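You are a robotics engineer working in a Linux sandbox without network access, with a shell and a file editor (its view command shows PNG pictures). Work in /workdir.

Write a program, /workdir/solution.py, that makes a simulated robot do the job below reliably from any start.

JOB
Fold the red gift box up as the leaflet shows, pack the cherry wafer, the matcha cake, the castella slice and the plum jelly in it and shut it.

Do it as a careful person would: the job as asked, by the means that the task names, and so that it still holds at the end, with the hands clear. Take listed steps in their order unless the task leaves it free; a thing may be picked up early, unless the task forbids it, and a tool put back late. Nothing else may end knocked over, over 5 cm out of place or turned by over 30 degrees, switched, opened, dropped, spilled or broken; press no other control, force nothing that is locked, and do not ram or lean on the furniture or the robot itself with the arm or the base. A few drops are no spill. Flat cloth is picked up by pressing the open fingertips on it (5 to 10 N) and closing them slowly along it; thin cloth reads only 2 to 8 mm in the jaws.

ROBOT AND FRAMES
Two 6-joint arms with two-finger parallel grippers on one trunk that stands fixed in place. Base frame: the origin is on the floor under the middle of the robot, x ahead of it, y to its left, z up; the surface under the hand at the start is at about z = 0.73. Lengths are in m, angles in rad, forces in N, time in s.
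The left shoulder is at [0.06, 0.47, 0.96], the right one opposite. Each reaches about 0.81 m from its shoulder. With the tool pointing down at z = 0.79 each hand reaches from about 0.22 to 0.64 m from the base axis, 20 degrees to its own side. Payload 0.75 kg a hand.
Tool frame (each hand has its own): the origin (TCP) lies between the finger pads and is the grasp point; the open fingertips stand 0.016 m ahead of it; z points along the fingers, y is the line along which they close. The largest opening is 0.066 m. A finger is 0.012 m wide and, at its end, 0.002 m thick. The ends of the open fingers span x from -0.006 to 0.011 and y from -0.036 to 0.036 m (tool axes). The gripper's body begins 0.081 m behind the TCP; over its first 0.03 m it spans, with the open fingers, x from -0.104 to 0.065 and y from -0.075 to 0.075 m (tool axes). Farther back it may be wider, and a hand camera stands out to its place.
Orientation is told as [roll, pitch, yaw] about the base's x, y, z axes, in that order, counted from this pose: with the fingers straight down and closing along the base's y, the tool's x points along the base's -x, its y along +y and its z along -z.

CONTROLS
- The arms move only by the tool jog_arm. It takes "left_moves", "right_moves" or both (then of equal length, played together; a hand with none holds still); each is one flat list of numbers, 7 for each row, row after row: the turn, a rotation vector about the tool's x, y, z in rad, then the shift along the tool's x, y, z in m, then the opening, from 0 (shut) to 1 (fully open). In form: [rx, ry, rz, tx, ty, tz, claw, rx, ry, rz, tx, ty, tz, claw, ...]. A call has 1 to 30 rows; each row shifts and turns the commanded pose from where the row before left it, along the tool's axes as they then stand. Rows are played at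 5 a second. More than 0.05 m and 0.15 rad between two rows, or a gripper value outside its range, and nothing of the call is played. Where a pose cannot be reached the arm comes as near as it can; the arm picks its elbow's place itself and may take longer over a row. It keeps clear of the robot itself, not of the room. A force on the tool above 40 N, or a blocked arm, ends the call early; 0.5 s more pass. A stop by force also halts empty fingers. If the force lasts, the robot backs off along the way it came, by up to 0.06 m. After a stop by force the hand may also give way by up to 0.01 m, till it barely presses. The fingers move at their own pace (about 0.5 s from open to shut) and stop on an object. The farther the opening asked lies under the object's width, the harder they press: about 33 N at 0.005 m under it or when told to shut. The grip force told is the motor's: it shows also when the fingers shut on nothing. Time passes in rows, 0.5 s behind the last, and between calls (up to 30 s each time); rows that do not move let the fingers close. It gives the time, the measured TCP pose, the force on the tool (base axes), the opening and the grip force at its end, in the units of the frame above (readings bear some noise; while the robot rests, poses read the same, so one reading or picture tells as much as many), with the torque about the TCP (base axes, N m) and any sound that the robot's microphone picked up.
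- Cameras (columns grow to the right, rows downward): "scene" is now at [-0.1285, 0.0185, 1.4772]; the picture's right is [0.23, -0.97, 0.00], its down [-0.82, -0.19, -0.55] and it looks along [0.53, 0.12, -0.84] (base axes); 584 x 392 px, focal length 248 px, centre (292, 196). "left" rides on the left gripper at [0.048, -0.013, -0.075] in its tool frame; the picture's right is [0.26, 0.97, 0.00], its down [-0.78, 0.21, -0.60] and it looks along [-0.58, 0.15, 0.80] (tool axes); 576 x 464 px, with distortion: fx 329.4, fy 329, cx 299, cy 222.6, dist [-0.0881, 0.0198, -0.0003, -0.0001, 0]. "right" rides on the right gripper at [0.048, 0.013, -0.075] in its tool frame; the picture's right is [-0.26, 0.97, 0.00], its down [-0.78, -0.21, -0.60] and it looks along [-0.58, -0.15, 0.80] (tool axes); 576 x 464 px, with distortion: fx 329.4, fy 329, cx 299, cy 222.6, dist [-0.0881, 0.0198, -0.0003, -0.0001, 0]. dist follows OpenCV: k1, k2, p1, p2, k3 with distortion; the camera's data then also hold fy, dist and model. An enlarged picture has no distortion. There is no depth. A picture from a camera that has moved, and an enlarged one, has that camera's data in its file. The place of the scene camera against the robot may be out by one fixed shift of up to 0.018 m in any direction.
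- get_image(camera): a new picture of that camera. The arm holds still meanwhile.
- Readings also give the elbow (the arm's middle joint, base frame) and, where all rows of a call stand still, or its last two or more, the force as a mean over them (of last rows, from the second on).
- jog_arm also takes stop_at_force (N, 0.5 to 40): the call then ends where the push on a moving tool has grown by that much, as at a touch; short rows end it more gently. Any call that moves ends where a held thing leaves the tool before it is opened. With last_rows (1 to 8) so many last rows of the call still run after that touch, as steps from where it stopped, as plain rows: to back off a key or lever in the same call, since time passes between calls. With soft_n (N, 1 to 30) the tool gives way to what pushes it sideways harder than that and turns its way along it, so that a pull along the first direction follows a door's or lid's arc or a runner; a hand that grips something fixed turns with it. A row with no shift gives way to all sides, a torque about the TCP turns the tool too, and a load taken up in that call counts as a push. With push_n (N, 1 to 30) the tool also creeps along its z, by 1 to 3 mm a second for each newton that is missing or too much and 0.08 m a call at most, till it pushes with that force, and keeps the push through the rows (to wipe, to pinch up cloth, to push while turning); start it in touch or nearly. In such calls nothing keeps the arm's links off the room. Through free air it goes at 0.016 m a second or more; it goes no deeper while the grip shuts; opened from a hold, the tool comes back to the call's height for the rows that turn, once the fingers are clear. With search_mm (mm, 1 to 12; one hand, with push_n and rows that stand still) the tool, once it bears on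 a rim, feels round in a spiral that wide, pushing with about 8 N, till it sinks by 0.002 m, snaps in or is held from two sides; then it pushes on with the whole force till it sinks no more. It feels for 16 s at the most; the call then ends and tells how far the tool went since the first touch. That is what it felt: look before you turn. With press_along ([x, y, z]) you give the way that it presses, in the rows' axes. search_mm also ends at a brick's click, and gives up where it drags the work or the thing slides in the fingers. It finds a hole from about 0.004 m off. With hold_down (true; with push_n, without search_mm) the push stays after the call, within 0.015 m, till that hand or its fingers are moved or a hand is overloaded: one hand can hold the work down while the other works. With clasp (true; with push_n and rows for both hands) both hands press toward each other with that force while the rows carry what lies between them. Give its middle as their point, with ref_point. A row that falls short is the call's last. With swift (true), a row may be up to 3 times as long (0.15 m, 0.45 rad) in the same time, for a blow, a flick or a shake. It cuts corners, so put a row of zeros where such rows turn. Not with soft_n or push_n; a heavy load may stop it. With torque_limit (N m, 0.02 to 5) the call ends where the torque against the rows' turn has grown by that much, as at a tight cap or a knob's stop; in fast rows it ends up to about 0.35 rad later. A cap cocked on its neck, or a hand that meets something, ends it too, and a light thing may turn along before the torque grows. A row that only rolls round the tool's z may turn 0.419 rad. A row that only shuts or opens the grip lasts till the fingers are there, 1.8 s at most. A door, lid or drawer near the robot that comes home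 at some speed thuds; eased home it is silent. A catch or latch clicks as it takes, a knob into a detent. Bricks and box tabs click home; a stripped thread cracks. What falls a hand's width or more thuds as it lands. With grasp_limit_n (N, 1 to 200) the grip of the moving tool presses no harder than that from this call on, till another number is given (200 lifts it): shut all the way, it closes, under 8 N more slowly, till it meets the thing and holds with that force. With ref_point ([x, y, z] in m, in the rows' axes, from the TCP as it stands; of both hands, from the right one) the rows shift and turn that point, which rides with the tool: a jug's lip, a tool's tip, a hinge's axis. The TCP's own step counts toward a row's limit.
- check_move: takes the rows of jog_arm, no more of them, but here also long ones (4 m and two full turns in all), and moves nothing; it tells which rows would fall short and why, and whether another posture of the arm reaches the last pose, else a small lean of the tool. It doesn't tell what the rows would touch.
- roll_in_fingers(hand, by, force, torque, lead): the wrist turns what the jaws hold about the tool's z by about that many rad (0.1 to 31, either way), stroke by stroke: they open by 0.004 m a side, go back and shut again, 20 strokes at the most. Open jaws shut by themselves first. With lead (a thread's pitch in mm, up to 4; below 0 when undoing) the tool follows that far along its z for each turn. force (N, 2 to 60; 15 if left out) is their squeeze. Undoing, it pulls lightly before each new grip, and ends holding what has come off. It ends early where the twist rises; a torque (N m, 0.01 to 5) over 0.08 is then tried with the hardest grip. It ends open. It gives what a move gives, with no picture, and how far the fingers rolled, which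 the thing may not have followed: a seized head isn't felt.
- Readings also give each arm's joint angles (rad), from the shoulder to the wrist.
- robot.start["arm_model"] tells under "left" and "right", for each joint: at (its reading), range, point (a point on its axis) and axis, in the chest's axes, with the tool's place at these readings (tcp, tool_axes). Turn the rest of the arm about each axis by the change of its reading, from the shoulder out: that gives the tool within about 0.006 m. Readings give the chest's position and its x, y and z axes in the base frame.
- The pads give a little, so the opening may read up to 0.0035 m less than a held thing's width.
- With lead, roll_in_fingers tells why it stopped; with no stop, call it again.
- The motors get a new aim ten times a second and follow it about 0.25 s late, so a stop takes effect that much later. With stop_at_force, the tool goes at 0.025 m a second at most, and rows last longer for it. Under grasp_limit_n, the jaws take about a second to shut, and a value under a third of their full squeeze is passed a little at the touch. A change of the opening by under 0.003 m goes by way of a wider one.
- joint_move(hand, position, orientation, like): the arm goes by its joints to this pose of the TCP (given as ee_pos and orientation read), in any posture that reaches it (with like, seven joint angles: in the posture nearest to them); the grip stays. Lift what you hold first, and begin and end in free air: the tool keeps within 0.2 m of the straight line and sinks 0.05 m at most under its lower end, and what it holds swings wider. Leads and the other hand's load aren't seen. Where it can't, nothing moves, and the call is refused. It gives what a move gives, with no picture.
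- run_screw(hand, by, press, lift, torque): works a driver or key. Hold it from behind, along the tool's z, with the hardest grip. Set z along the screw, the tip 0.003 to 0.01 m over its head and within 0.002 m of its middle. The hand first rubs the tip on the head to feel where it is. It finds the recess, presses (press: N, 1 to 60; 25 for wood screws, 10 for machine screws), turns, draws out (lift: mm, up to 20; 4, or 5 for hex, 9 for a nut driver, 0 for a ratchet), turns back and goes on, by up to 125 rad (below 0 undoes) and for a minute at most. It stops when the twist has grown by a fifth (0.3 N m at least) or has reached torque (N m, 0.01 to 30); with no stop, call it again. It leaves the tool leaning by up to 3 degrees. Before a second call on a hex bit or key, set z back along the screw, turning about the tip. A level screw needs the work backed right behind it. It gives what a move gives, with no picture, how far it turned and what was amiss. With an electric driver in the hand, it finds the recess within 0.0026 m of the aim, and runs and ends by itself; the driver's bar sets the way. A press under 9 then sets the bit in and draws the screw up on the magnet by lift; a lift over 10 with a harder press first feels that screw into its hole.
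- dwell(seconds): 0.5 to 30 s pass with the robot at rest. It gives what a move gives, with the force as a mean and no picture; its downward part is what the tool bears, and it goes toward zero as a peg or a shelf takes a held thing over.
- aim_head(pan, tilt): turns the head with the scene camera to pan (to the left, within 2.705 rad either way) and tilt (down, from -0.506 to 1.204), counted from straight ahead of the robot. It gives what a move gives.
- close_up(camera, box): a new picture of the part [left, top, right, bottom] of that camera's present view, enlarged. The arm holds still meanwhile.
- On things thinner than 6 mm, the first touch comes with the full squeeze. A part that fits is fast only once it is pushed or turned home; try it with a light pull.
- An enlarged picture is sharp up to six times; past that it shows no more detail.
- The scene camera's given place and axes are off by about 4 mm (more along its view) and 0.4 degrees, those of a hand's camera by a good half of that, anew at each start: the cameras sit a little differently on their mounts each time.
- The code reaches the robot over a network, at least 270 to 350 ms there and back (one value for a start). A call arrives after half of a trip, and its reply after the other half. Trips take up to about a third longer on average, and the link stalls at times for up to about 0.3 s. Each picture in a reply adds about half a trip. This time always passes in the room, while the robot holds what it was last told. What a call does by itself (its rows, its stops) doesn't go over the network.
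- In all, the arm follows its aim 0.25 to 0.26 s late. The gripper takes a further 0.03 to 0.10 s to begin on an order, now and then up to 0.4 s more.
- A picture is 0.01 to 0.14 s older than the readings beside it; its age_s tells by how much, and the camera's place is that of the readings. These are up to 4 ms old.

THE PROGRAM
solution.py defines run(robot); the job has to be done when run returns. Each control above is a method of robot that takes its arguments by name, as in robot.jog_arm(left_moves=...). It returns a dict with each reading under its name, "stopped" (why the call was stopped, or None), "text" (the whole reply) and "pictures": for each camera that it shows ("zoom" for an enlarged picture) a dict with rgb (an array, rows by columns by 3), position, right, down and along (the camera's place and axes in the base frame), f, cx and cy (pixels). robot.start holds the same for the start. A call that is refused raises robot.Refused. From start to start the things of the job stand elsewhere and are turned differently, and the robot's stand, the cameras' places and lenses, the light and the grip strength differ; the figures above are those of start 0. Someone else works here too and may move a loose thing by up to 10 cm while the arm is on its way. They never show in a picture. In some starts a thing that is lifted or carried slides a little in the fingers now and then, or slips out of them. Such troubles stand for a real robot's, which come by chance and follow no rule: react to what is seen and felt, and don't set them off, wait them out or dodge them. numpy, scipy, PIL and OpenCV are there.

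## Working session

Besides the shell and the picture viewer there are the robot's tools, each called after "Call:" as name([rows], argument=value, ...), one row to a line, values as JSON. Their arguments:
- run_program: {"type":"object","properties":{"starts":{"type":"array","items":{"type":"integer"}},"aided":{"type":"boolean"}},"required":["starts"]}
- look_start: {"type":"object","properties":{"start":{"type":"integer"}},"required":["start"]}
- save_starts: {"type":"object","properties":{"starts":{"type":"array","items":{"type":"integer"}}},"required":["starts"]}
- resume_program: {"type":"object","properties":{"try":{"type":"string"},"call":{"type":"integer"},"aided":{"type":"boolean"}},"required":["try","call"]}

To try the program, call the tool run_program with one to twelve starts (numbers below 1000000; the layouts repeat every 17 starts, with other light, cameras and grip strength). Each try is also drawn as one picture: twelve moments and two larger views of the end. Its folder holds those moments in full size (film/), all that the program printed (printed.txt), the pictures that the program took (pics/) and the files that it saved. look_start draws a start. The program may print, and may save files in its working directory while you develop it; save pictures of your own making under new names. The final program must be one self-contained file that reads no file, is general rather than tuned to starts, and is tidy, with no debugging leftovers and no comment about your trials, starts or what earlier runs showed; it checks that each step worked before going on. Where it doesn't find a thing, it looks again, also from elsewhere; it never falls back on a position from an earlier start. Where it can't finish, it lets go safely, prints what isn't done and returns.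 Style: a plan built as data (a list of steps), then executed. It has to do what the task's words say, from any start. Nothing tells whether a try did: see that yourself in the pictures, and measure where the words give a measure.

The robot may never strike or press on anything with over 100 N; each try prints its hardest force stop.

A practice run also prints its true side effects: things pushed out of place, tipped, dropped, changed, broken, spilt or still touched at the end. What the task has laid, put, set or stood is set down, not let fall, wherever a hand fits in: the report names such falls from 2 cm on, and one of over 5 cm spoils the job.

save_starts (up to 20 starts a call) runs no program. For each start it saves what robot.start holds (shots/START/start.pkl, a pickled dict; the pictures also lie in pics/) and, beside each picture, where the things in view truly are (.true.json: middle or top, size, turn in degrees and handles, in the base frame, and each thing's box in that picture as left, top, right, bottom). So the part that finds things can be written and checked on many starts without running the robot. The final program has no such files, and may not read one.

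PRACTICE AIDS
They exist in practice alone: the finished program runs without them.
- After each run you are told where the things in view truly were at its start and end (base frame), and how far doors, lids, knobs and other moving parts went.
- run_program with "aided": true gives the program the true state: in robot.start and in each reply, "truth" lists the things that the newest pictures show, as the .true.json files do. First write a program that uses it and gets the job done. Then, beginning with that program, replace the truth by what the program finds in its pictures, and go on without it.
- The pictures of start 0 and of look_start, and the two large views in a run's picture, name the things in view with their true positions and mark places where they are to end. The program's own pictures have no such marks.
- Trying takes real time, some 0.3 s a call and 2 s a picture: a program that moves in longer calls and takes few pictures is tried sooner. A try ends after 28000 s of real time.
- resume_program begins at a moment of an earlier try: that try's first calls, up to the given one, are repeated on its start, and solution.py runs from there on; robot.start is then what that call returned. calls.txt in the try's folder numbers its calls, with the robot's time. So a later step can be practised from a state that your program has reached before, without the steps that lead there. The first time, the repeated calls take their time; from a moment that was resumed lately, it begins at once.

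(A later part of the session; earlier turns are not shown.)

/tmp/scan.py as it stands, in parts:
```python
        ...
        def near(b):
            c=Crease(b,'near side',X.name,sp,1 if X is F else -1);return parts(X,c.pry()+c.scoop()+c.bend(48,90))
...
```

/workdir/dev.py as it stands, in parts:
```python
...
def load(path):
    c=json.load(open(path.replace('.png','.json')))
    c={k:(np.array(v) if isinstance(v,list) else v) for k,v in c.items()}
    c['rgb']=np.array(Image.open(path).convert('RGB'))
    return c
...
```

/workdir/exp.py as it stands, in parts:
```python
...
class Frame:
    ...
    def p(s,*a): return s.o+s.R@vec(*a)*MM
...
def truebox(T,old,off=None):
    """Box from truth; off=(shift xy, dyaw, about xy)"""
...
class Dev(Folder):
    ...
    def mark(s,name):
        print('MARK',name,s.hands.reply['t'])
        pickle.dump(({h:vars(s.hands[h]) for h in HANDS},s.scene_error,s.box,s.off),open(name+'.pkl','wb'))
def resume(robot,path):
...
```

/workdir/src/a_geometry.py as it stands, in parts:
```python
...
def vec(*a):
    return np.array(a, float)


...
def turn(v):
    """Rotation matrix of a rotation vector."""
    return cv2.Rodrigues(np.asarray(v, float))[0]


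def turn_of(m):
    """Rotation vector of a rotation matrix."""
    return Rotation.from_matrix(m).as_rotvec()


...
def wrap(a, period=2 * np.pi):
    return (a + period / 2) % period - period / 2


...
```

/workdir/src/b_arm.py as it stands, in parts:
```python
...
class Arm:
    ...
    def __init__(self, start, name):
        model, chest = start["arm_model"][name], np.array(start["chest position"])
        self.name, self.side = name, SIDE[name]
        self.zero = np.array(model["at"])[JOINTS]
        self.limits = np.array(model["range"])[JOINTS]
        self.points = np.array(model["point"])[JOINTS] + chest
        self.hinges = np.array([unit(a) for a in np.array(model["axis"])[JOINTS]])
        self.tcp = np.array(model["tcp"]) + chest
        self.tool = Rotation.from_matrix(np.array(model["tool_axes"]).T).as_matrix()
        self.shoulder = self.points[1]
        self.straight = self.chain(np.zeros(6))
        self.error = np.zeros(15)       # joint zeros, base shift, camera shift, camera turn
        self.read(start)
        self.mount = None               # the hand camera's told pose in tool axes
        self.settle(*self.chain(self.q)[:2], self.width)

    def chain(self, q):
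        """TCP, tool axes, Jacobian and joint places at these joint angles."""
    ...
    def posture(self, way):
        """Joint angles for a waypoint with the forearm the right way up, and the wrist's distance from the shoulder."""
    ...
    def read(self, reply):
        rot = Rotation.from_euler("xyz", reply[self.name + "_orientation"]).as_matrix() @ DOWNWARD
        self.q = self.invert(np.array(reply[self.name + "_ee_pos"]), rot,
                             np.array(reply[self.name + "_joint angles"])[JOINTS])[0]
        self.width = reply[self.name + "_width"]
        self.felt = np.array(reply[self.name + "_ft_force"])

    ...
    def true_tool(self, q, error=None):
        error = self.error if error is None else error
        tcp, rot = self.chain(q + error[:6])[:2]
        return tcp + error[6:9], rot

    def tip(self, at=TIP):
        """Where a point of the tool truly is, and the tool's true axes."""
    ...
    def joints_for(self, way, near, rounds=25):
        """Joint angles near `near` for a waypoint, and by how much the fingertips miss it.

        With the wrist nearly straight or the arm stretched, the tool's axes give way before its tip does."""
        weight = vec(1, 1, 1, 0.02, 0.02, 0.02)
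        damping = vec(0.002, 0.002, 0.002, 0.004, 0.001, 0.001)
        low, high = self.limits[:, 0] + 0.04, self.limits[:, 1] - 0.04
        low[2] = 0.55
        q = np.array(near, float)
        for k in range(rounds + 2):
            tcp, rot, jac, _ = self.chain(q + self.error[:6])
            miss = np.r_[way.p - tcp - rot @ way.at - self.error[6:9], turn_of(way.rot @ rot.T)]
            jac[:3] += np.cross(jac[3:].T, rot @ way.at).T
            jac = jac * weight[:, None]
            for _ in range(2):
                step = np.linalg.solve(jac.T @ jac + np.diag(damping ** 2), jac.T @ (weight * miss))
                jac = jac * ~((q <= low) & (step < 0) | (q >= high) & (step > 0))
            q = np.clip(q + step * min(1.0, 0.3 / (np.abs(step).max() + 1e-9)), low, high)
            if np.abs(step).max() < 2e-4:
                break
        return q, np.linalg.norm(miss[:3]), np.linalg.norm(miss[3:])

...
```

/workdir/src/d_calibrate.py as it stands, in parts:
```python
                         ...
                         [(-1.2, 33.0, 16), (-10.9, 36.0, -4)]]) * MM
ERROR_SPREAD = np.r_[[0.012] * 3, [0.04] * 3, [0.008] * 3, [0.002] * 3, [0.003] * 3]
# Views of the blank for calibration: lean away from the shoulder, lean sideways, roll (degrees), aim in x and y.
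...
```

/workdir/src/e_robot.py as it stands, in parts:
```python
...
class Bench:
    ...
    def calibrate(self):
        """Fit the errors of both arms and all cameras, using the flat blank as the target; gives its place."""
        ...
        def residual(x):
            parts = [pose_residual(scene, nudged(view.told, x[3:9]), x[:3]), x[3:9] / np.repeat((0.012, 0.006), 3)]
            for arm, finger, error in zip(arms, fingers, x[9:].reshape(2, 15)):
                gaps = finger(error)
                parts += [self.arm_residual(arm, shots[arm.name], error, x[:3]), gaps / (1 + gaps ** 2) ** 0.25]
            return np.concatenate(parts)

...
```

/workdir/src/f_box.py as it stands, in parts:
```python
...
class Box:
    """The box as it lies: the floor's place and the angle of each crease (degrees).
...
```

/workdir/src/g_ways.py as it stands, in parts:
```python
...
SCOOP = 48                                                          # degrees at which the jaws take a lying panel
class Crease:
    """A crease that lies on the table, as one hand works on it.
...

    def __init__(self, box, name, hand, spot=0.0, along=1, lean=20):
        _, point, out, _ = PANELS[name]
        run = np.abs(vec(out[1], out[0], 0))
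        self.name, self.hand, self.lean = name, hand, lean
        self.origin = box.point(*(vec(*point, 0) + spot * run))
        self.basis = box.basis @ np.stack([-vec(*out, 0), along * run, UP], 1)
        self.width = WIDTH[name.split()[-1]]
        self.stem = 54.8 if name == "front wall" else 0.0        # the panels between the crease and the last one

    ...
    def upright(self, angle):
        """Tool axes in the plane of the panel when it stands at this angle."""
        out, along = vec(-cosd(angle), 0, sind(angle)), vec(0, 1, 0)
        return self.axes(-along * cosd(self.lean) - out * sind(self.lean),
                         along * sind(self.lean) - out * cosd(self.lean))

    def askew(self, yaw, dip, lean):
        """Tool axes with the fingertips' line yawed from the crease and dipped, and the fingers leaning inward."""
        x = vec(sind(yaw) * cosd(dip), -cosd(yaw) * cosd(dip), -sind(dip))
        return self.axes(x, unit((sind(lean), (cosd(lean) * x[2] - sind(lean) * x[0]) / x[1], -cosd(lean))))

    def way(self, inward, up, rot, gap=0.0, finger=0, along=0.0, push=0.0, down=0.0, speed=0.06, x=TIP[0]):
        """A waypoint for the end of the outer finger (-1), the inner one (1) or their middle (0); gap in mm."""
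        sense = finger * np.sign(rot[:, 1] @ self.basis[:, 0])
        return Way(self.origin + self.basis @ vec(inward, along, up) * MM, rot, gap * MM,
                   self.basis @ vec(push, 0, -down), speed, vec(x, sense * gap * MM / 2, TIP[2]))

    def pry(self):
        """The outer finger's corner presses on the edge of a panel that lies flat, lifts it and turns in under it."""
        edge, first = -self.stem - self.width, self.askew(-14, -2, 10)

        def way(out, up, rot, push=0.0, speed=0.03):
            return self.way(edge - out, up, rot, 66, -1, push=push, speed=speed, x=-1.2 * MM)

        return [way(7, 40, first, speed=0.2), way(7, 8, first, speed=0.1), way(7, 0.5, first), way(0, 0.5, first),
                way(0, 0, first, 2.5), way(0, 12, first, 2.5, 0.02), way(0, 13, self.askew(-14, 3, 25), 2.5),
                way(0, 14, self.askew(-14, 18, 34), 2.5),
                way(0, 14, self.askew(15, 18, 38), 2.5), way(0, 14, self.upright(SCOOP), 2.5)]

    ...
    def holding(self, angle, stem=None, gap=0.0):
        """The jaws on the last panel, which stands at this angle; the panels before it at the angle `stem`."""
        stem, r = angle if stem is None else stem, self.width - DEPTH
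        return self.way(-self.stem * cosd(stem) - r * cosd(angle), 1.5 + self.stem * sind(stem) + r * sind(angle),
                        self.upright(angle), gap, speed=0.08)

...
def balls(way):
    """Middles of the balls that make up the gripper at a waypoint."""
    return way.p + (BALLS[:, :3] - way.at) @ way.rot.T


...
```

View /workdir/start0/pics/000_scene.png

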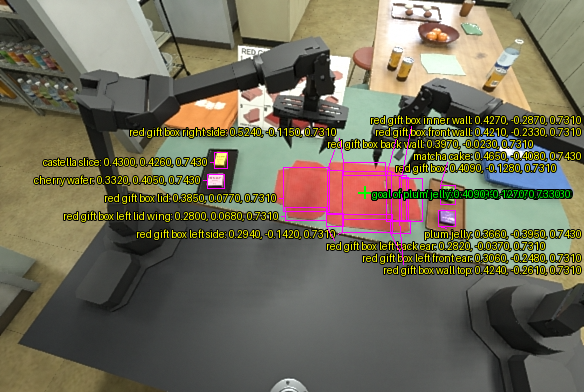

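View /workdir/pics/leaf.png

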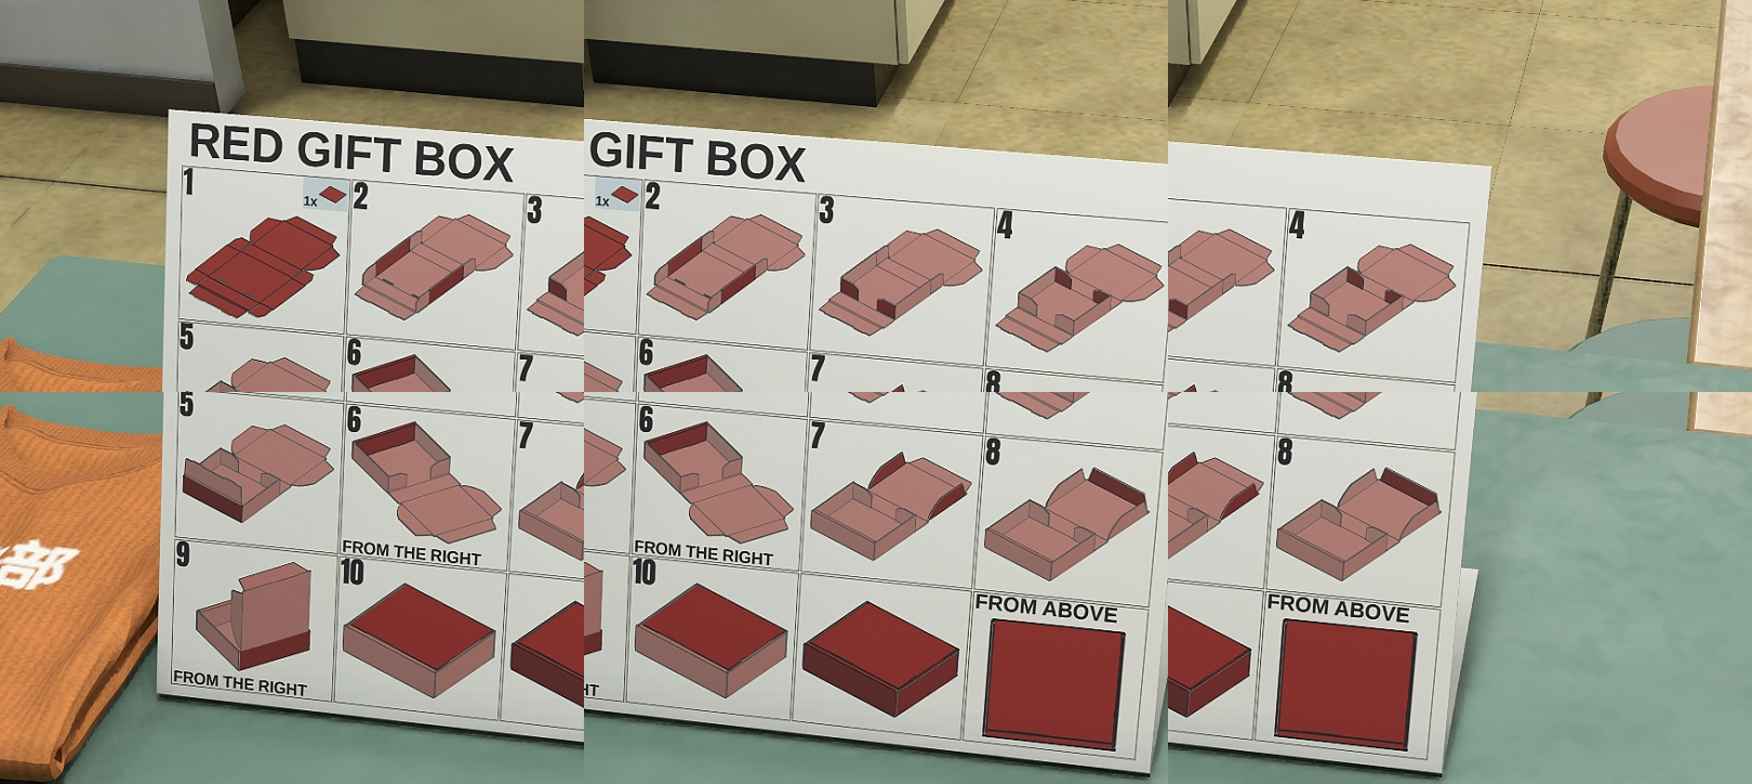

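```bash
cd /workdir && ls runs/024_start6 runs/030_start6; cat runs/024_start6/solution.py 2>/dev/null; cat runs/024_start6/printed.txt; cat /tmp/scan.py
```

```text
runs/024_start6:
calls.txt
film
film.png
pics
printed.txt
solution.py
state.pkl

runs/030_start6:
calls.txt
film
film.png
pics
printed.txt
solution.py
import sys;sys.path.insert(0,'/workdir')
from exp import *
def run(robot):
    b,place=restore(robot,'/workdir/runs/009_start6/state.pkl');F=Frame(place);H=b.hands
    b.picture('scene');A=H['right'];off=place-vec(0.454,-0.016,np.radians(5.2))
    hold=Way(F.p(116,60,5),leaning(H['left'],F.p(116,60,4),30),0.03)
    H.move({'left':[hold.but(0.1*UP),hold.but(0.01*UP),hold.but(speed=0.03),hold.but(force=-15*UP)]})
    def R(psi,phi,lam):
        t=vec(sind(psi)*cosd(phi),-cosd(psi)*cosd(phi),-sind(phi))
        z=unit(vec(sind(lam),(sind(lam)*t[0]-cosd(lam)*t[2])/-t[1],-cosd(lam)))
        return F.R@np.stack([t,np.cross(z,t),z],1)
    def P(th,phi=30):
        e=vec(-cosd(th),0,sind(th));t=vec(0,1,0)
        z=-e*cosd(phi)+t*sind(phi);x=-t*cosd(phi)-e*sind(phi)
        return F.R@np.stack([x,np.cross(z,x),z],1)
    CA,CB=vec(-1.2,33,16)*MM,vec(8.5,33,16)*MM;CM=(CA+CB)/2
    V=[30]
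    def w(u,z,rot,f=0,sp=0.03,at=CA,gap=JAW): return Way(F.p(u,V[0],z),rot,gap,F.d(1,0,0)*f,sp,at-vec(0,JAW-gap,0)/2)
    def st(tag): 
        z=[t['centre'][2] for t in H.reply['truth'] if t['name']=='red gift box left side']
        print(tag,H.reply['t'],'lag',np.round(F.inv(A.tip(A.way.at)[0])-F.inv(A.way.p),1),'w %.1f'%(A.width*1e3),z,truth(H.reply['truth']))
    f,lift,lam=2.5,12,10
    R1=R(-14,-2,lam)
    H.move({'right':[w(-147,40,R1,0,.2),w(-147,8,R1,0,.1),w(-147,0.5,R1),w(-140,0.5,R1),w(-140,0,R1,f),w(-140,lift,R1,f,0.02)]});st('lift')
    H.move({'right':[w(-140,lift+2,R(-14,30,lam+10),f),w(-140,lift+2,R(15,30,lam+15),f),w(-140,lift+2,P(48),f)]});st('lean')
    H.move({'right':[w(-91.6-32,7,P(48),0,at=CM),w(-91.6-32,7,P(48),0,at=CM,gap=0.026)]});st('under')
    H.move({'right':[w(-91.6-27,8,P(48),0,at=CM,gap=0.013),w(-91.6-18,17,P(48),0,at=CM,gap=0.0)]});st('pinch')
    rep(b,F,'',(-90,0,30),[])
    H.move({'left':[hold,hold.but(0.03*UP)]});b.park(['left'])
    sh=vec(-0.04,-0.03,0)
    def pol(th,r=24,phi=30): return Way(F.p(-91.6-r*cosd(th),V[0],1.5+r*sind(th))+sh*min(1,(th-48)/42),P(th,phi),0,speed=0.08)
    H.move({'right':[pol(t) for t in range(50,91,10)]});st(90)
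    def pol(th,r=24,phi=30): return Way(F.p(-91.6-r*cosd(th),V[0],1.5+r*sind(th))+sh,P(th,phi),0,speed=0.08)
    print('save',H.reply['t']);save(b,(place,sh))
    for wait in (0,10,20,30,60,120):
        H.move({'right':[pol(t) for t in range(90,131,10)]});st(130)
        if wait==0: rep(b,F,'',(-90,0,30),[])
        for k in range(0,wait,30): H.take(robot.dwell(seconds=min(30,wait)))
        H.move({'right':[pol(t) for t in range(130,79,-10)]+[pol(80).but(gap=0.04)]*3});st('free after %d'%wait)
        H.move({'right':[pol(80)]*3})
lift 82.7 lag [ 2.8 -2.3 -0.7] w 66.0 [0.74] box [0.457, -0.018, 0.735] 6 tilt 2; Rside 2.3; back wall 0.8
lean 86.2 lag [ 5.3 -3.3 -0.3] w 66.0 [0.745] box [0.457, -0.018, 0.737] 6 tilt 4; Lside 1; Rback ear 0.6; Rside 3.6; back wall 1.1; Rlid wing 0.6
under 88.5 lag [-0.5  0.1 -2.2] w 25.9 [0.746] box [0.458, -0.018, 0.737] 6 tilt 4; Lside 2; Rback ear 0.6; Rside 3.6; back wall 0.7; Rlid wing 1.5
pinch 90.0 lag [-5.6  1.3 -2.9] w 8.2 [0.743] box [0.457, -0.017, 0.732] 6 tilt 0; Lside 28.7; Rback ear 0.7; Rlid wing 1.4
 90.0  box [0.457, -0.017, 0.732] 6 tilt 0; Lside 28.9; Rback ear 0.7; Rlid wing 1.4 
90 99.2 lag [4.8 1.9 3.5] w 7.5 [0.754] box [0.43, -0.047, 0.731] 5 tilt 0; Lside 70.7; Rside 1.2
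save 99.2
130 101.9 lag [10.4  0.7  8.5] w 6.3 [0.754] box [0.43, -0.047, 0.731] 5 tilt 0; Lside 114; Rside 1.2
 101.9  box [0.43, -0.047, 0.731] 5 tilt 0; Lside 114.2; Rside 1.2 
free after 0 106.8 lag [-0.  -0.1  1.2] w 39.9 [0.752] box [0.418, -0.048, 0.732] 5 tilt 0; Lside 60.2; Rside 1.1
130 111.7 lag [2.8 1.6 2.6] w 1.9 [0.75] box [0.416, -0.044, 0.732] 6 tilt 0; Lside 128.8; Rside 1
free after 10 126.9 lag [ 1.1  1.  -0.5] w 39.8 [0.755] box [0.416, -0.044, 0.732] 5 tilt 0; Lside 76.5; Rside 1
130 132.1 lag [ 0.6  0.  -0.4] w 1.9 [0.75] box [0.416, -0.043, 0.732] 6 tilt 0; Lside 128.9; Rside 1
free after 20 157.3 lag [ 0.6 -1.2 -0.5] w 40.0 [0.755] box [0.415, -0.045, 0.732] 6 tilt 0; Lside 76.6; Rside 1
130 162.1 lag [ 1.  -0.3 -0.4] w 1.8 [0.75] box [0.416, -0.042, 0.732] 6 tilt 0; Lside 129; Rside 1
free after 30 197.4 lag [ 0.1 -1.2  0. ] w 40.0 [0.755] box [0.415, -0.045, 0.732] 6 tilt 0; Lside 76.7; Rside 0.9
130 202.4 lag [ 0.9  0.1 -0.4] w 1.9 [0.75] box [0.416, -0.041, 0.731] 5 tilt 0; Lside 128.9; Rside 0.9
free after 60 268.3 lag [-0.4 -0.8 -0.8] w 39.6 [0.755] box [0.415, -0.043, 0.732] 5 tilt 0; Lside 76.9; Rside 0.9
130 273.2 lag [ 0.5 -0.9 -0.4] w 2.1 [0.75] box [0.416, -0.041, 0.731] 6 tilt 0; Lside 128.9; Rside 0.9
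free after 120 400.9 lag [ 0.7 -1.2 -0.1] w 39.9 [0.755] box [0.416, -0.043, 0.732] 5 tilt 0; Lside 76.9; Rside 0.7
import sys;sys.path.insert(0,'/workdir')
from exp import *
s=pickle.load(open('/workdir/shots/6/start.pkl','rb'))
F,L=Arm(s,'right'),Arm(s,'left')
def fine(path):
    o=[path[0]]
    for a,b in zip(path,path[1:]):
        n=int(max(np.linalg.norm(turn_of(b.rot@a.rot.T))/0.11,np.linalg.norm(b.p-a.p)/0.03))+1
        o+=[a.towards(b,(i+1)/n) for i in range(n)]
    return o
def track(A,path,verbose=False):
    f=path[0];path=fine([f.but(p=vec(*f.p[:2],max(f.p[2],0.84)))]+path)
    q=A.joints_for(path[0],A.posture(path[0])[0])[0];Q=[];ask=[];ms=[]
    for w in path:
        q,m,a=A.joints_for(w,q,3);Q.append(q);ask.append(a);ms.append(m)
        if verbose: print(np.round(q,2),'%.1f %.1f'%(m*1e3,np.degrees(a)))
    Q=np.array(Q)
    m=np.array([balls(w) for w in path]);slab=(BALLS[:,3]-np.maximum(m[...,0]-SLAB[0],m[...,2]-SLAB[1])).max()
    return Q,np.degrees(max(ask)),max(ms),slab
def parts(A,path):
    Q,ask,ms,slab=track(A,path)
    o=''
    if slab>0:o+='b%d'%(slab*1e3)
    if Q[:,2].min()<0.6:o+='r'
    if ask>2:o+='a%d'%ask
    if np.abs(Q[:,3]).max()>2.0:o+='f'
    if np.abs(Q[:,5]).max()>2.95 or Q[:,4].max()>2.1:o+='l'
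    if np.abs(np.diff(Q,axis=0)).max()>0.45:o+='j'
    return o or '.'
def table(title,fn,ys,xs,yaws):
    print(title,'cols yaw',yaws)
    for y in ys:
        print('  y %.2f'%y,' | '.join('x%.2f '%x+' '.join('%-6s'%fn(Box(1,(x,y,np.radians(a)))) for a in yaws) for x in xs))
if __name__=='__main__':
    c=Crease(Box(1,(0.46,-0.015,0.1)),'near side','right',30,1);Q=track(F,c.pry()+c.scoop()+c.bend(48,130))[0];print(np.round(Q[::3,3:].T,1))
    ys=(-0.125,-0.03);yaws=(-20,-10,0,10);xs=(0.43,0.46)
    for X,sp in((L,70),(F,-20),(F,20),(F,65)):
        def near(b):
            c=Crease(b,'near side',X.name,sp,1 if X is F else -1);return parts(X,c.pry()+c.scoop()+c.bend(48,90))
        table('near %s %d'%(X.name,sp),near,ys,xs,yaws)
    for X,hv in():
        table('hold '+X.name,lambda b:parts(X,[pressing(X,b.point(116,hv,3))]),ys,xs,yaws)
    for al in(1,):
        def front(b):
            c=Crease(b,'front wall','right',0,al,10);return parts(F,c.pry()+c.scoop()+c.bend(48,95))
        table('front %d'%al,front,ys,(0.37,0.41),yaws)
        table('roll %d'%al,lambda b:parts(F,Crease(b,'front wall','right',0,al,0).roll()),ys,(0.37,0.41),yaws)
```

```bash
cd /workdir && python3 - <<'E'
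import re
def sub(path,a,b,n=1):
    s=open(path).read();assert a in s,(path,a);open(path,'w').write(s.replace(a,b) if n==0 else s.replace(a,b,n))
sub('src/g_ways.py','''way(0, 12, first, 2.5, 0.02), way(0, 13, self.askew(-14, 3, 25), 2.5),
                way(0, 14, self.askew(-14, 18, 34), 2.5),
                way(0, 14, self.askew(15, 18, 38), 2.5), way(0, 14, self.upright(SCOOP), 2.5)]''','''way(0, 12, first, 2.5, 0.02), way(0, 14, self.askew(-14, 30, 20), 2.5),
                way(0, 14, self.askew(15, 30, 25), 2.5), way(0, 14, self.upright(SCOOP), 2.5)]''')
sub('src/g_ways.py','along=1, lean=20','along=1, lean=30')
sub('src/b_arm.py','''np.zeros(15)       # joint zeros, base shift, camera shift, camera turn''','''np.zeros(17)       # joint zeros, base shift, camera shift, camera turn, base tilt''')
sub('src/b_arm.py','''        tcp, rot = self.chain(q + error[:6])[:2]
        return tcp + error[6:9], rot
''','''        tcp, rot = self.chain(q + error[:6])[:2]
        tilt = turn((*error[15:], 0))
        return self.shoulder + tilt @ (tcp - self.shoulder) + error[6:9], tilt @ rot
''')
sub('src/b_arm.py','''        q = np.array(near, float)
        for k in range(rounds + 2):
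            tcp, rot, jac, _ = self.chain(q + self.error[:6])
            miss = np.r_[way.p - tcp - rot @ way.at - self.error[6:9], turn_of(way.rot @ rot.T)]
''','''        q, tilt = np.array(near, float), turn((*self.error[15:], 0))
        aim, aim_rot = self.shoulder + tilt.T @ (way.p - self.error[6:9] - self.shoulder), tilt.T @ way.rot
        for _ in range(rounds + 2):
            tcp, rot, jac, _ = self.chain(q + self.error[:6])
            miss = np.r_[aim - tcp - rot @ way.at, turn_of(aim_rot @ rot.T)]
''')
sub('src/d_calibrate.py','[0.002] * 3, [0.003] * 3]','[0.002] * 3, [0.003] * 3, [0.006] * 2]')
sub('src/d_calibrate.py','np.zeros(15)','np.zeros(17)',0)
sub('src/e_robot.py','reshape(2, 15)','reshape(2, -1)',0)
E
cat > solution.py <<'E'
import sys;sys.path.insert(0,'/workdir')
from exp import *
def run(robot):
    s=Dev(robot)
    place=s.calibrate()
    T=s.robot.get_image(camera='scene')['truth']
    t=truebox(T,None);side=t.side
    s.box=Box(side,vec(place[0],side*place[1],side*wrap(place[2],np.pi)))
    tp=vec(t.place[0],side*t.place[1],side*t.place[2])
    s.off=np.r_[place[:2]-tp[:2],wrap(place[2]-tp[2],np.pi),tp[:2]];print('off',s.off)
    s.mark('cal')
E
sed -n 1,30p runs/009_start6/printed.txt | cut -c1-220
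```

```text
left look [ 0.74  0.58  1.35  0.    1.21 -0.  ] 0.9
left look [0.65 0.54 1.45 0.23 1.22 1.01] 1.0
left look [ 1.19  0.75  1.23 -0.65  1.25  1.81] 0.82
left look [ 1.08  0.58  1.6  -0.84  1.07  0.46] 0.89
left look [ 0.72  0.74  1.08 -0.21  1.53 -1.3 ] 0.95
left look [ 0.33  0.71  1.29  0.47  1.37 -2.3 ] 0.94
left look [ 0.43  0.6   1.55  0.66  1.2  -1.15] 0.79
right look [ 0.85  0.74  1.07 -0.    1.34  0.  ] 1.0
right look [0.78 0.74 1.07 0.25 1.37 1.  ] 0.96
right look [ 1.26  0.81  1.1  -0.62  1.26  1.69] 0.88
right look [ 1.15  0.74  1.28 -0.76  1.15  0.23] 0.9
right look [ 0.84  0.72  1.1  -0.18  1.51 -1.36] 1.0
right look [ 0.49  0.75  1.2   0.51  1.36 -2.32] 1.0
right look [ 0.58  0.77  1.21  0.66  1.26 -1.07] 1.0
calib [ 0.4599 -0.0151  0.0993] scene [ -1.6   0.6 -11.5   0.3   0.5  -4.4] chi 46.47459686182538 186 share 0.9903846153846154
[[-21.4  -4.4   3.7  49.  -34.6 -63.7  -2.3   1.    0.8   1.7   1.   -1.   -0.5   2.3   0.5]
 [ -9.4   7.9  -2.3  20.3 -14.6  19.    3.   -1.3   3.1   1.2  -1.6   0.6  -0.7  -0.5   1.2]] [array([-1.5, -1.1, -1. , -0.9, -0.8, -0.9, -0.6, -0.6, -0.7, -1. , -0.3,  0.1,  0.1,  0.2,  0.6, -1.3, -1.6, -1.2, -0.7, -0.3
over 80.3  l [-2.8 47.7 11.8] err [-2.8 -2.3 -1.2] f [-5.  6.  2.] w 0.1| r [-146.6  -20.     8.1] err [ 0.4 -0.  -1.9] f [-4. -4.  2.] w 0.1| box [0.454, -0.016, 0.731] 5 tilt 0 
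down 82.9  l [-1.6 45.8  6. ] err [-1.6 -4.2  3. ] f [-0.  1. 14.] w 0.1| r [-146.5  -19.2    2.1] err [0.5 0.8 1.1] f [-7. -9.  9.] w 0.1| box [0.454, -0.016, 0.731] 5 tilt 0 
down 84.2  l [-1.5 45.9  6. ] err [-1.5 -4.1  3. ] f [-2.  2. 14.] w 0.1| r [-146.3  -19.1    2.1] err [0.7 0.9 1.1] f [-5. -7. 12.] w 0.1| box [0.454, -0.016, 0.731] 5 tilt 0 
in 85.4  l [-0.9 46.2  6.1] err [-0.9 -3.8  3.1] f [-1.  1. 14.] w 0.1| r [-139.4  -18.8    2. ] err [1.8 1.2 0.9] f [-9. -5.  4.] w 0.1| box [0.456, -0.016, 0.731] 6 tilt 0 
5 87.0  l [-0.5 46.4  6.1] err [-0.5 -3.6  3.1] f [-2.  2. 16.] w 0.1| r [-131.   -24.6    7.9] err [10.  -4.6  2.1] f [ 2.  4. -4.] w 0.1| box [0.456, -0.016, 0.731] 6 tilt 0 
10 88.1  l [-0.5 46.4  6.2] err [-0.5 -3.6  3.2] f [-2.  2. 16.] w 0.1| r [-128.1  -26.3   12.2] err [12.3 -6.3  2.1] f [ 3.  5. -4.] w 0.1| box [0.456, -0.016, 0.731] 6 tilt 0 
20 89.9  l [-0.5 46.4  6.2] err [-0.5 -3.6  3.2] f [-1.  2. 14.] w 0.1| r [-126.   -26.1   21.5] err [12.2 -6.1  3.1] f [ 4.  6. -4.] w 0.1| box [0.456, -0.016, 0.731] 6 tilt 0 
30 91.2  l [-0.5 46.4  6.2] err [-0.5 -3.6  3.2] f [-1.  2. 14.] w 0.1| r [-122.2  -27.5   26.5] err [12.4 -7.5  0.2] f [-1. -0. -4.] w 0.1| box [0.456, -0.016, 0.731] 6 tilt 0 
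45 92.6  l [-0.5 46.4  6.2] err [-0.5 -3.6  3.2] f [-2.  1. 15.] w 0.1| r [-117.6  -26.9   36. ] err [ 9.1 -6.9 -0.5] f [-0. -1. -5.] w 0.1| box [0.456, -0.016, 0.731] 6 tilt 0 
60 94.6  l [-0.5 46.4  6.2] err [-0.5 -3.6  3.2] f [-2.  2. 15.] w 0.1| r [-113.1  -21.5   38.8] err [ 0.1 -1.5  0.1] f [-2. -4.  2.] w 0.1| box [0.456, -0.016, 0.731] 6 tilt 0 
75 95.9  l [-0.5 46.4  6.2] err [-0.5 -3.6  3.2] f [-2.  2. 15.] w 0.1| r [-103.6  -21.5   42.7] err [-0.8 -1.5 -0.4] f [-3. -5.  1.] w 0.1| box [0.456, -0.016, 0.731] 6 tilt 0 
90 97.1  l [-0.5 46.4  6.2] err [-0.5 -3.6  3.2] f [-1.  2. 14.] w 0.1| r [-92.8 -22.1  43.7] err [-1.1 -2.1 -0.8] f [-4. -6.  2.] w 0.1| box [0.456, -0.016, 0.731] 6 tilt 0 
off 100.7  l [-0.5 46.4  6.2] err [-0.5 -3.6  3.2] f [-2.  1. 14.] w 0.1| r [-152.5  -20.    36.2] err [-0.2 -0.  -0.3] f [ 3.  5. -4.] w 0.1| box [0.456, -0.016, 0.731] 6 tilt 0 
```

Call:
run_program(starts=[6], aided=true)

```text
start 6: the program ran to its end; ended at 78 s after 36 calls; force stops 0; side effects: none; picture: runs/031_start6/film.png
truly, at the start (base frame, m): red gift box middle [0.454, -0.016, 0.731], turned 5.0 degrees; cherry wafer middle [0.376, 0.439, 0.743], turned -66.0 degrees; red gift box inside top [0.454, -0.014, 0.733], turned 5.0 degrees; matcha cake middle [0.369, -0.412, 0.743], turned 13.0 degrees; castella slice middle [0.469, 0.476, 0.743], turned -71.0 degrees; plum jelly middle [0.341, -0.316, 0.743], turned 22.0 degrees; red gift box left front ear middle [0.349, -0.134, 0.731], turned to -0.0 degrees (shut 90.0, open 0.0); red gift box left side middle [0.339, -0.027, 0.731], turned to 0.0 degrees (shut 90.0, open 0.0); red gift box left lid wing middle [0.329, 0.183, 0.731], turned to 0.0 degrees (shut 90.0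, open 0.0); red gift box front wall middle [0.464, -0.121, 0.731], turned to -0.0 degrees (shut 90.0, open 0.0); red gift box lid middle [0.434, 0.19, 0.731], turned to 0.0 degrees (shut 90.0, open 0.0); red gift box wall top middle [0.466, -0.148, 0.731], turned to -0.0 degrees (shut 90.0, open 0.0); red gift box inner wall middle [0.469, -0.175, 0.731], turned to 0.0 degrees (shut 90.0, open 0.0); red gift box lid flap middle [0.425, 0.285, 0.731], turned to 0.0 degrees (shut 90.0, open 0.0); red gift box left back ear middle [0.329, 0.078, 0.731], turned to 0.0 degrees (shut 90.0, open 0.0); red gift box back wall middle [0.444, 0.09, 0.731], turned to -0.0 degrees (shut 90.0, open 0.0)
truly, at the end (base frame, m): red gift box middle [0.454, -0.016, 0.731], turned 5.0 degrees; cherry wafer middle [0.376, 0.439, 0.743], turned -66.0 degrees; red gift box inside top [0.454, -0.014, 0.733], turned 5.0 degrees; matcha cake middle [0.369, -0.412, 0.743], turned 13.0 degrees; castella slice middle [0.469, 0.476, 0.743], turned -71.0 degrees; plum jelly middle [0.341, -0.316, 0.743], turned 22.0 degrees; brown sweets tray middle [0.355, -0.364, 0.737], turned 17.0 degrees; black sweets tray middle [0.423, 0.458, 0.737], turned -69.0 degrees; red gift box lid flap middle [0.425, 0.285, 0.731], turned to 0.0 degrees (shut 90.0, open 0.0); red gift box left lid wing middle [0.329, 0.183, 0.731], turned to 0.0 degrees (shut 90.0, open 0.0); red gift box lid middle [0.434, 0.19, 0.731], turned to 0.0 degrees (shut 90.0, open 0.0); red gift box left front ear middle [0.349, -0.134, 0.731], turned to -0.0 degrees (shut 90.0, open 0.0); red gift box inner wall middle [0.469, -0.175, 0.731], turned to 0.0 degrees (shut 90.0, open 0.0); red gift box wall top middle [0.466, -0.148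, 0.731], turned to -0.0 degrees (shut 90.0, open 0.0); red gift box right lid wing middle [0.539, 0.203, 0.731], turned to 0.0 degrees (shut 90.0, open 0.0); red gift box left back ear middle [0.329, 0.078, 0.731], turned to 0.0 degrees (shut 90.0, open 0.0)
truly, parts that move: red gift box left front ear turns from 90 (shut) to 0 (open) degrees: -0 at the start, -0 to -0 on the way, -0 at the end; red gift box left side turns from 90 (shut) to 0 (open) degrees: 0 at the start, 0 to 0 on the way, 0 at the end; red gift box left lid wing turns from 90 (shut) to 0 (open) degrees: 0 at the start, 0 to 0 on the way, 0 at the end; red gift box front wall turns from 90 (shut) to 0 (open) degrees: -0 at the start, -0 to -0 on the way, -0 at the end; red gift box lid turns from 90 (shut) to 0 (open) degrees: 0 at the start, 0 to 0 on the way, 0 at the end; red gift box wall top turns from 90 (shut) to 0 (open) degrees: -0 at the start, -0 to -0 on the way, -0 at the end; red gift box inner wall turns from 90 (shut) to 0 (open) degrees: 0 at the start, 0 to 0 on the way, 0 at the end; red gift box lid flap turns from 90 (shut) to 0 (open) degrees: 0 at the start, 0 to 0 on the way, 0 at the end
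left look [0.74 0.58 1.36 0.   1.21 0.01] 0.9
left look [0.65 0.54 1.45 0.24 1.22 1.01] 1.0
left look [ 1.19  0.75  1.23 -0.65  1.26  1.81] 0.81
left look [ 1.08  0.58  1.6  -0.84  1.08  0.46] 0.9
left look [ 0.72  0.74  1.09 -0.21  1.52 -1.29] 0.94
left look [ 0.34  0.7   1.29  0.48  1.36 -2.3 ] 0.93
left look [ 0.43  0.59  1.56  0.66  1.19 -1.16] 0.77
right look [0.85 0.74 1.07 0.   1.34 0.  ] 1.01
right look [0.78 0.73 1.08 0.25 1.36 1.  ] 0.95
right look [ 1.26  0.81  1.1  -0.61  1.27  1.69] 0.87
right look [ 1.15  0.74  1.28 -0.76  1.16  0.24] 0.89
right look [ 0.84  0.72  1.1  -0.18  1.51 -1.36] 1.0
right look [ 0.49  0.74  1.21  0.51  1.36 -2.32] 0.98
right look [ 0.58  0.77  1.21  0.66  1.26 -1.07] 1.0
calib [ 0.4592 -0.015   0.0986] scene [ -2.1   1.1 -11.5   0.3   0.7  -5.2] chi 34.72589873794521 190 share 0.9855769230769231
[[-20.9  -2.1   3.4  48.1 -34.9 -63.8  -2.6   1.4   0.9   1.7   0.9  -1.2  -0.4   3.    0.4  -2.4  -0.5]
 [ -6.6   7.2   0.2  23.3 -14.9  21.3   3.5  -1.9   2.1   1.2  -1.6   0.6  -1.5  -1.3   1.4  -1.8  -5.2]] [array([-1.1, -1. , -0.9, -0.8, -0.8, -0.9, -0.6, -0.6, -0.6, -1. , -0.3,  0.1,  0.4,  0.1,  0.5, -1.3, -1.5, -1.1, -0.7, -0.3,  0.4,  0.4,  0.1,  0.4,  0.1,  0.2, -0.1, -0.1, -0.1, -0.2]), array([-0.8, -0.4, -0. ,  0. ,  0.1,  1.6,  1.3,  1.6,  1.3,  1. ,  0.8,  0.8,  0.7,  0.7,  0.6,  0.2,  0.4,  0.5,  0.6,  1. ,  0.2, -0.1, -0.1, -0.2, -0.2, -0.9, -0.5, -0.1, -0.3, -0.3])]
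off [ 0.0052  0.0007  0.0037  0.454  -0.0157]
MARK cal 72.5
```

```bash
cd /workdir && tail -3 runs/031_start6/calls.txt | cut -c1-150; sed -e "s#009_start6/state.pkl#031_start6/cal.pkl#" /tmp/seq1.py > solution.py
cat > /tmp/call.py <<'E'
import sys,re
d='/workdir/runs/'+sys.argv[1]
calls=open(d+'/calls.txt').read().splitlines()
for l in open(d+'/printed.txt'):
    if l.startswith('MARK'):
        t=float(l.split()[2]);print(l.strip(),[c[:70] for c in calls if re.search(r'\b%s\b'%re.escape('%.1f'%t),c[:40])][:3])
E
```

```text
34 67.8 s get_image
35 72.5 s jog_arm
36 77.7 s get_image
```

Call:
resume_program(try="031_start6", call=35, aided=true)

```text
start 6: the program crashed; ended at 118 s after 19 calls; force stops 0; side effects: none; picture: runs/032_start6/film.png
truly, at the start (base frame, m): red gift box middle [0.454, -0.016, 0.731], turned 5.0 degrees; cherry wafer middle [0.376, 0.439, 0.743], turned -66.0 degrees; red gift box inside top [0.454, -0.014, 0.733], turned 5.0 degrees; matcha cake middle [0.369, -0.412, 0.743], turned 13.0 degrees; castella slice middle [0.469, 0.476, 0.743], turned -71.0 degrees; plum jelly middle [0.341, -0.316, 0.743], turned 22.0 degrees; red gift box left front ear middle [0.349, -0.134, 0.731], turned to -0.0 degrees (shut 90.0, open 0.0); red gift box left side middle [0.339, -0.027, 0.731], turned to 0.0 degrees (shut 90.0, open 0.0); red gift box left lid wing middle [0.329, 0.183, 0.731], turned to 0.0 degrees (shut 90.0, open 0.0); red gift box front wall middle [0.464, -0.121, 0.731], turned to -0.0 degrees (shut 90.0, open 0.0); red gift box lid middle [0.434, 0.19, 0.731], turned to 0.0 degrees (shut 90.0, open 0.0); red gift box wall top middle [0.466, -0.148, 0.731], turned to -0.0 degrees (shut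 90.0, open 0.0); red gift box inner wall middle [0.469, -0.175, 0.731], turned to 0.0 degrees (shut 90.0, open 0.0); red gift box lid flap middle [0.425, 0.285, 0.731], turned to 0.0 degrees (shut 90.0, open 0.0); red gift box left back ear middle [0.329, 0.078, 0.731], turned to 0.0 degrees (shut 90.0, open 0.0); red gift box back wall middle [0.444, 0.09, 0.731], turned to -0.0 degrees (shut 90.0, open 0.0)
truly, at the end (base frame, m): red gift box middle [0.425, -0.037, 0.732], turned 0.0 degrees; cherry wafer middle [0.376, 0.439, 0.743], turned -66.0 degrees; red gift box inside top [0.425, -0.035, 0.733], turned 0.0 degrees; matcha cake middle [0.369, -0.412, 0.743], turned 13.0 degrees; castella slice middle [0.469, 0.476, 0.743], turned -71.0 degrees; plum jelly middle [0.341, -0.316, 0.743], turned 22.0 degrees; brown sweets tray middle [0.355, -0.364, 0.737], turned 17.0 degrees; black sweets tray middle [0.423, 0.458, 0.737], turned -69.0 degrees; red gift box lid flap middle [0.424, 0.265, 0.731], turned to -0.0 degrees (shut 90.0, open 0.0); red gift box left lid wing middle [0.319, 0.172, 0.732], turned to 0.0 degrees (shut 90.0, open 0.0); red gift box inner wall middle [0.425, -0.197, 0.732], turned to -0.0 degrees (shut 90.0, open 0.0); red gift box left front ear middle [0.328, -0.144, 0.755], turned to -0.0 degrees (shut 90.0, open 0.0); red gift box lid middle [0.425, 0.17, 0.731], turned to 0.0 degrees (shut 90.0, open 0.0); red gift box wall top middle [0.425, -0.17, 0.732], turned to -0.0 degrees (shut 90.0, open 0.0); red gift box front wall middle [0.425, -0.143, 0.732], turned to 0.1 degrees (shut 90.0, open 0.0); red gift box right lid wing middle [0.53, 0.173, 0.732], turned to 1.3 degrees (shut 90.0, open 0.0)
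truly, parts that move: red gift box left front ear turns from 90 (shut) to 0 (open) degrees: -0 at the start, -0 to -0 on the way, -0 at the end; red gift box left side turns from 90 (shut) to 0 (open) degrees: 0 at the start, 0 to 130.1 on the way, 75.7 at the end; red gift box left lid wing turns from 90 (shut) to 0 (open) degrees: 0 at the start, 0 to 0 on the way, 0 at the end; red gift box front wall turns from 90 (shut) to 0 (open) degrees: -0 at the start, -0 to 0.1 on the way, 0.1 at the end; red gift box lid turns from 90 (shut) to 0 (open) degrees: 0 at the start, -0.1 to 0 on the way, 0 at the end; red gift box wall top turns from 90 (shut) to 0 (open) degrees: -0 at the start, -0 to -0 on the way, -0 at the end; red gift box inner wall turns from 90 (shut) to 0 (open) degrees: 0 at the start, 0 to 0 on the way, -0 at the end; red gift box lid flap turns from 90 (shut) to 0 (open) degrees: 0 at the start, 0 to 0 on the way, -0 at the end
LOC  [ 0.  0. -0.] [ 0.459 -0.015  5.647] box [0.454, -0.016, 0.731] 5 tilt 0
scoop 89.1  r lag [-1.7  1.2  2. ] w2.1 box [0.456, -0.016, 0.732] 5 tilt 0; Lside 45.5; Rback ear 0.7; Rlid wing 1.4   
True
130 107.7  r lag [1.4 2.6 3.5] w1.6 box [0.424, -0.038, 0.731] 0 tilt 0; Lside 130.1; Rback ear 0.6   
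LOC  [0.2 4.  0.4] [ 0.43  -0.036  0.354] box [0.425, -0.037, 0.732] 0 tilt 0; Rlid wing 1.3
MARK near 116.5
Traceback (most recent call last):
  File "solution.py", line 17, in run
    print(s.take(near,s.box.angles['near side']));s.st('take',L)
          ~~~~~~^^^^^^^^^^^^^^^^^^^^^^^^^^^^^^^^
  File "/workdir/src/h_work.py", line 49, in take
    self.approach(name, [wide.but(-0.04 * grip.rot[:, 2]), grip])
    ~~~~~~~~~~~~~^^^^^^^^^^^^^^^^^^^^^^^^^^^^^^^^^^^^^^^^^^^^^^^^
  File "/workdir/src/h_work.py", line 14, in approach
    self.hands.swing(name, first.but(p=vec(*first.p[:2], max(first.p[2], CLEAR - 0.03)), force=np.zeros(3)))
    ~~~~~~~~~~~~~~~~^^^^^^^^^^^^^^^^^^^^^^^^^^^^^^^^^^^^^^^^^^^^^^^^^^^^^^^^^^^^^^^^^^^^^^^^^^^^^^^^^^^^^^^^
  File "/workdir/src/b_arm.py", line 250, in swing
    self.take(self.robot.joint_move(
              ~~~~~~~~~~~~~~~~~~~~~^
Refused: it found no way there; nothing moved
```

```bash
cd /workdir && python3 /tmp/call.py 032_start6; tail -3 runs/032_start6/calls.txt; cat > /tmp/t1.py <<'E'
import sys;sys.path.insert(0,'/workdir')
from exp import *
class R: start=pickle.load(open('/workdir/shots/6/start.pkl','rb'))
s=resume(R,'032_start6/near.pkl');A=s.hands['left']
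c=Crease(s.box,'near side','left',55,-1,30);g=c.holding(76);w=g.but(-0.04*g.rot[:,2]);w=w.but(p=vec(*w.p[:2],0.84))
print(A.q,A.posture(w),A.joints_for(w,A.posture(w)[0]),w.p,w.rot[:,2]);print(balls(w))
E
python3 /tmp/t1.py
```

```text
MARK near 116.5 ['52 116.5 s joint_move']
51 114.5 s jog_arm
52 116.5 s joint_move
53 116.9 s close_up
[ 0.1951 -0.3053  2.194  -0.053   1.3045  0.2324] (array([ 0.9858,  0.3696,  1.9106,  0.324 ,  0.3119, -0.9262]), np.float64(0.3965574556635965)) (array([ 1.0036,  0.3833,  1.8957,  0.2763,  0.3495, -0.8657]), np.float64(1.7656791328575016e-08), np.float64(3.577652455716834e-05)) [0.3225 0.0383 0.84  ] [ 0.2126 -0.4987 -0.8403]
[[0.3164 0.047  0.8643]
 [0.3107 0.0568 0.8867]
 [0.3043 0.0718 0.9119]
 [0.2449 0.0913 0.9223]
 [0.2983 0.0916 0.9356]
 [0.3517 0.0919 0.9489]
 [0.3098 0.1273 0.8887]
 [0.2855 0.0352 0.9884]
 [0.289  0.1135 0.9725]
 [0.2762 0.1435 1.023 ]]
```

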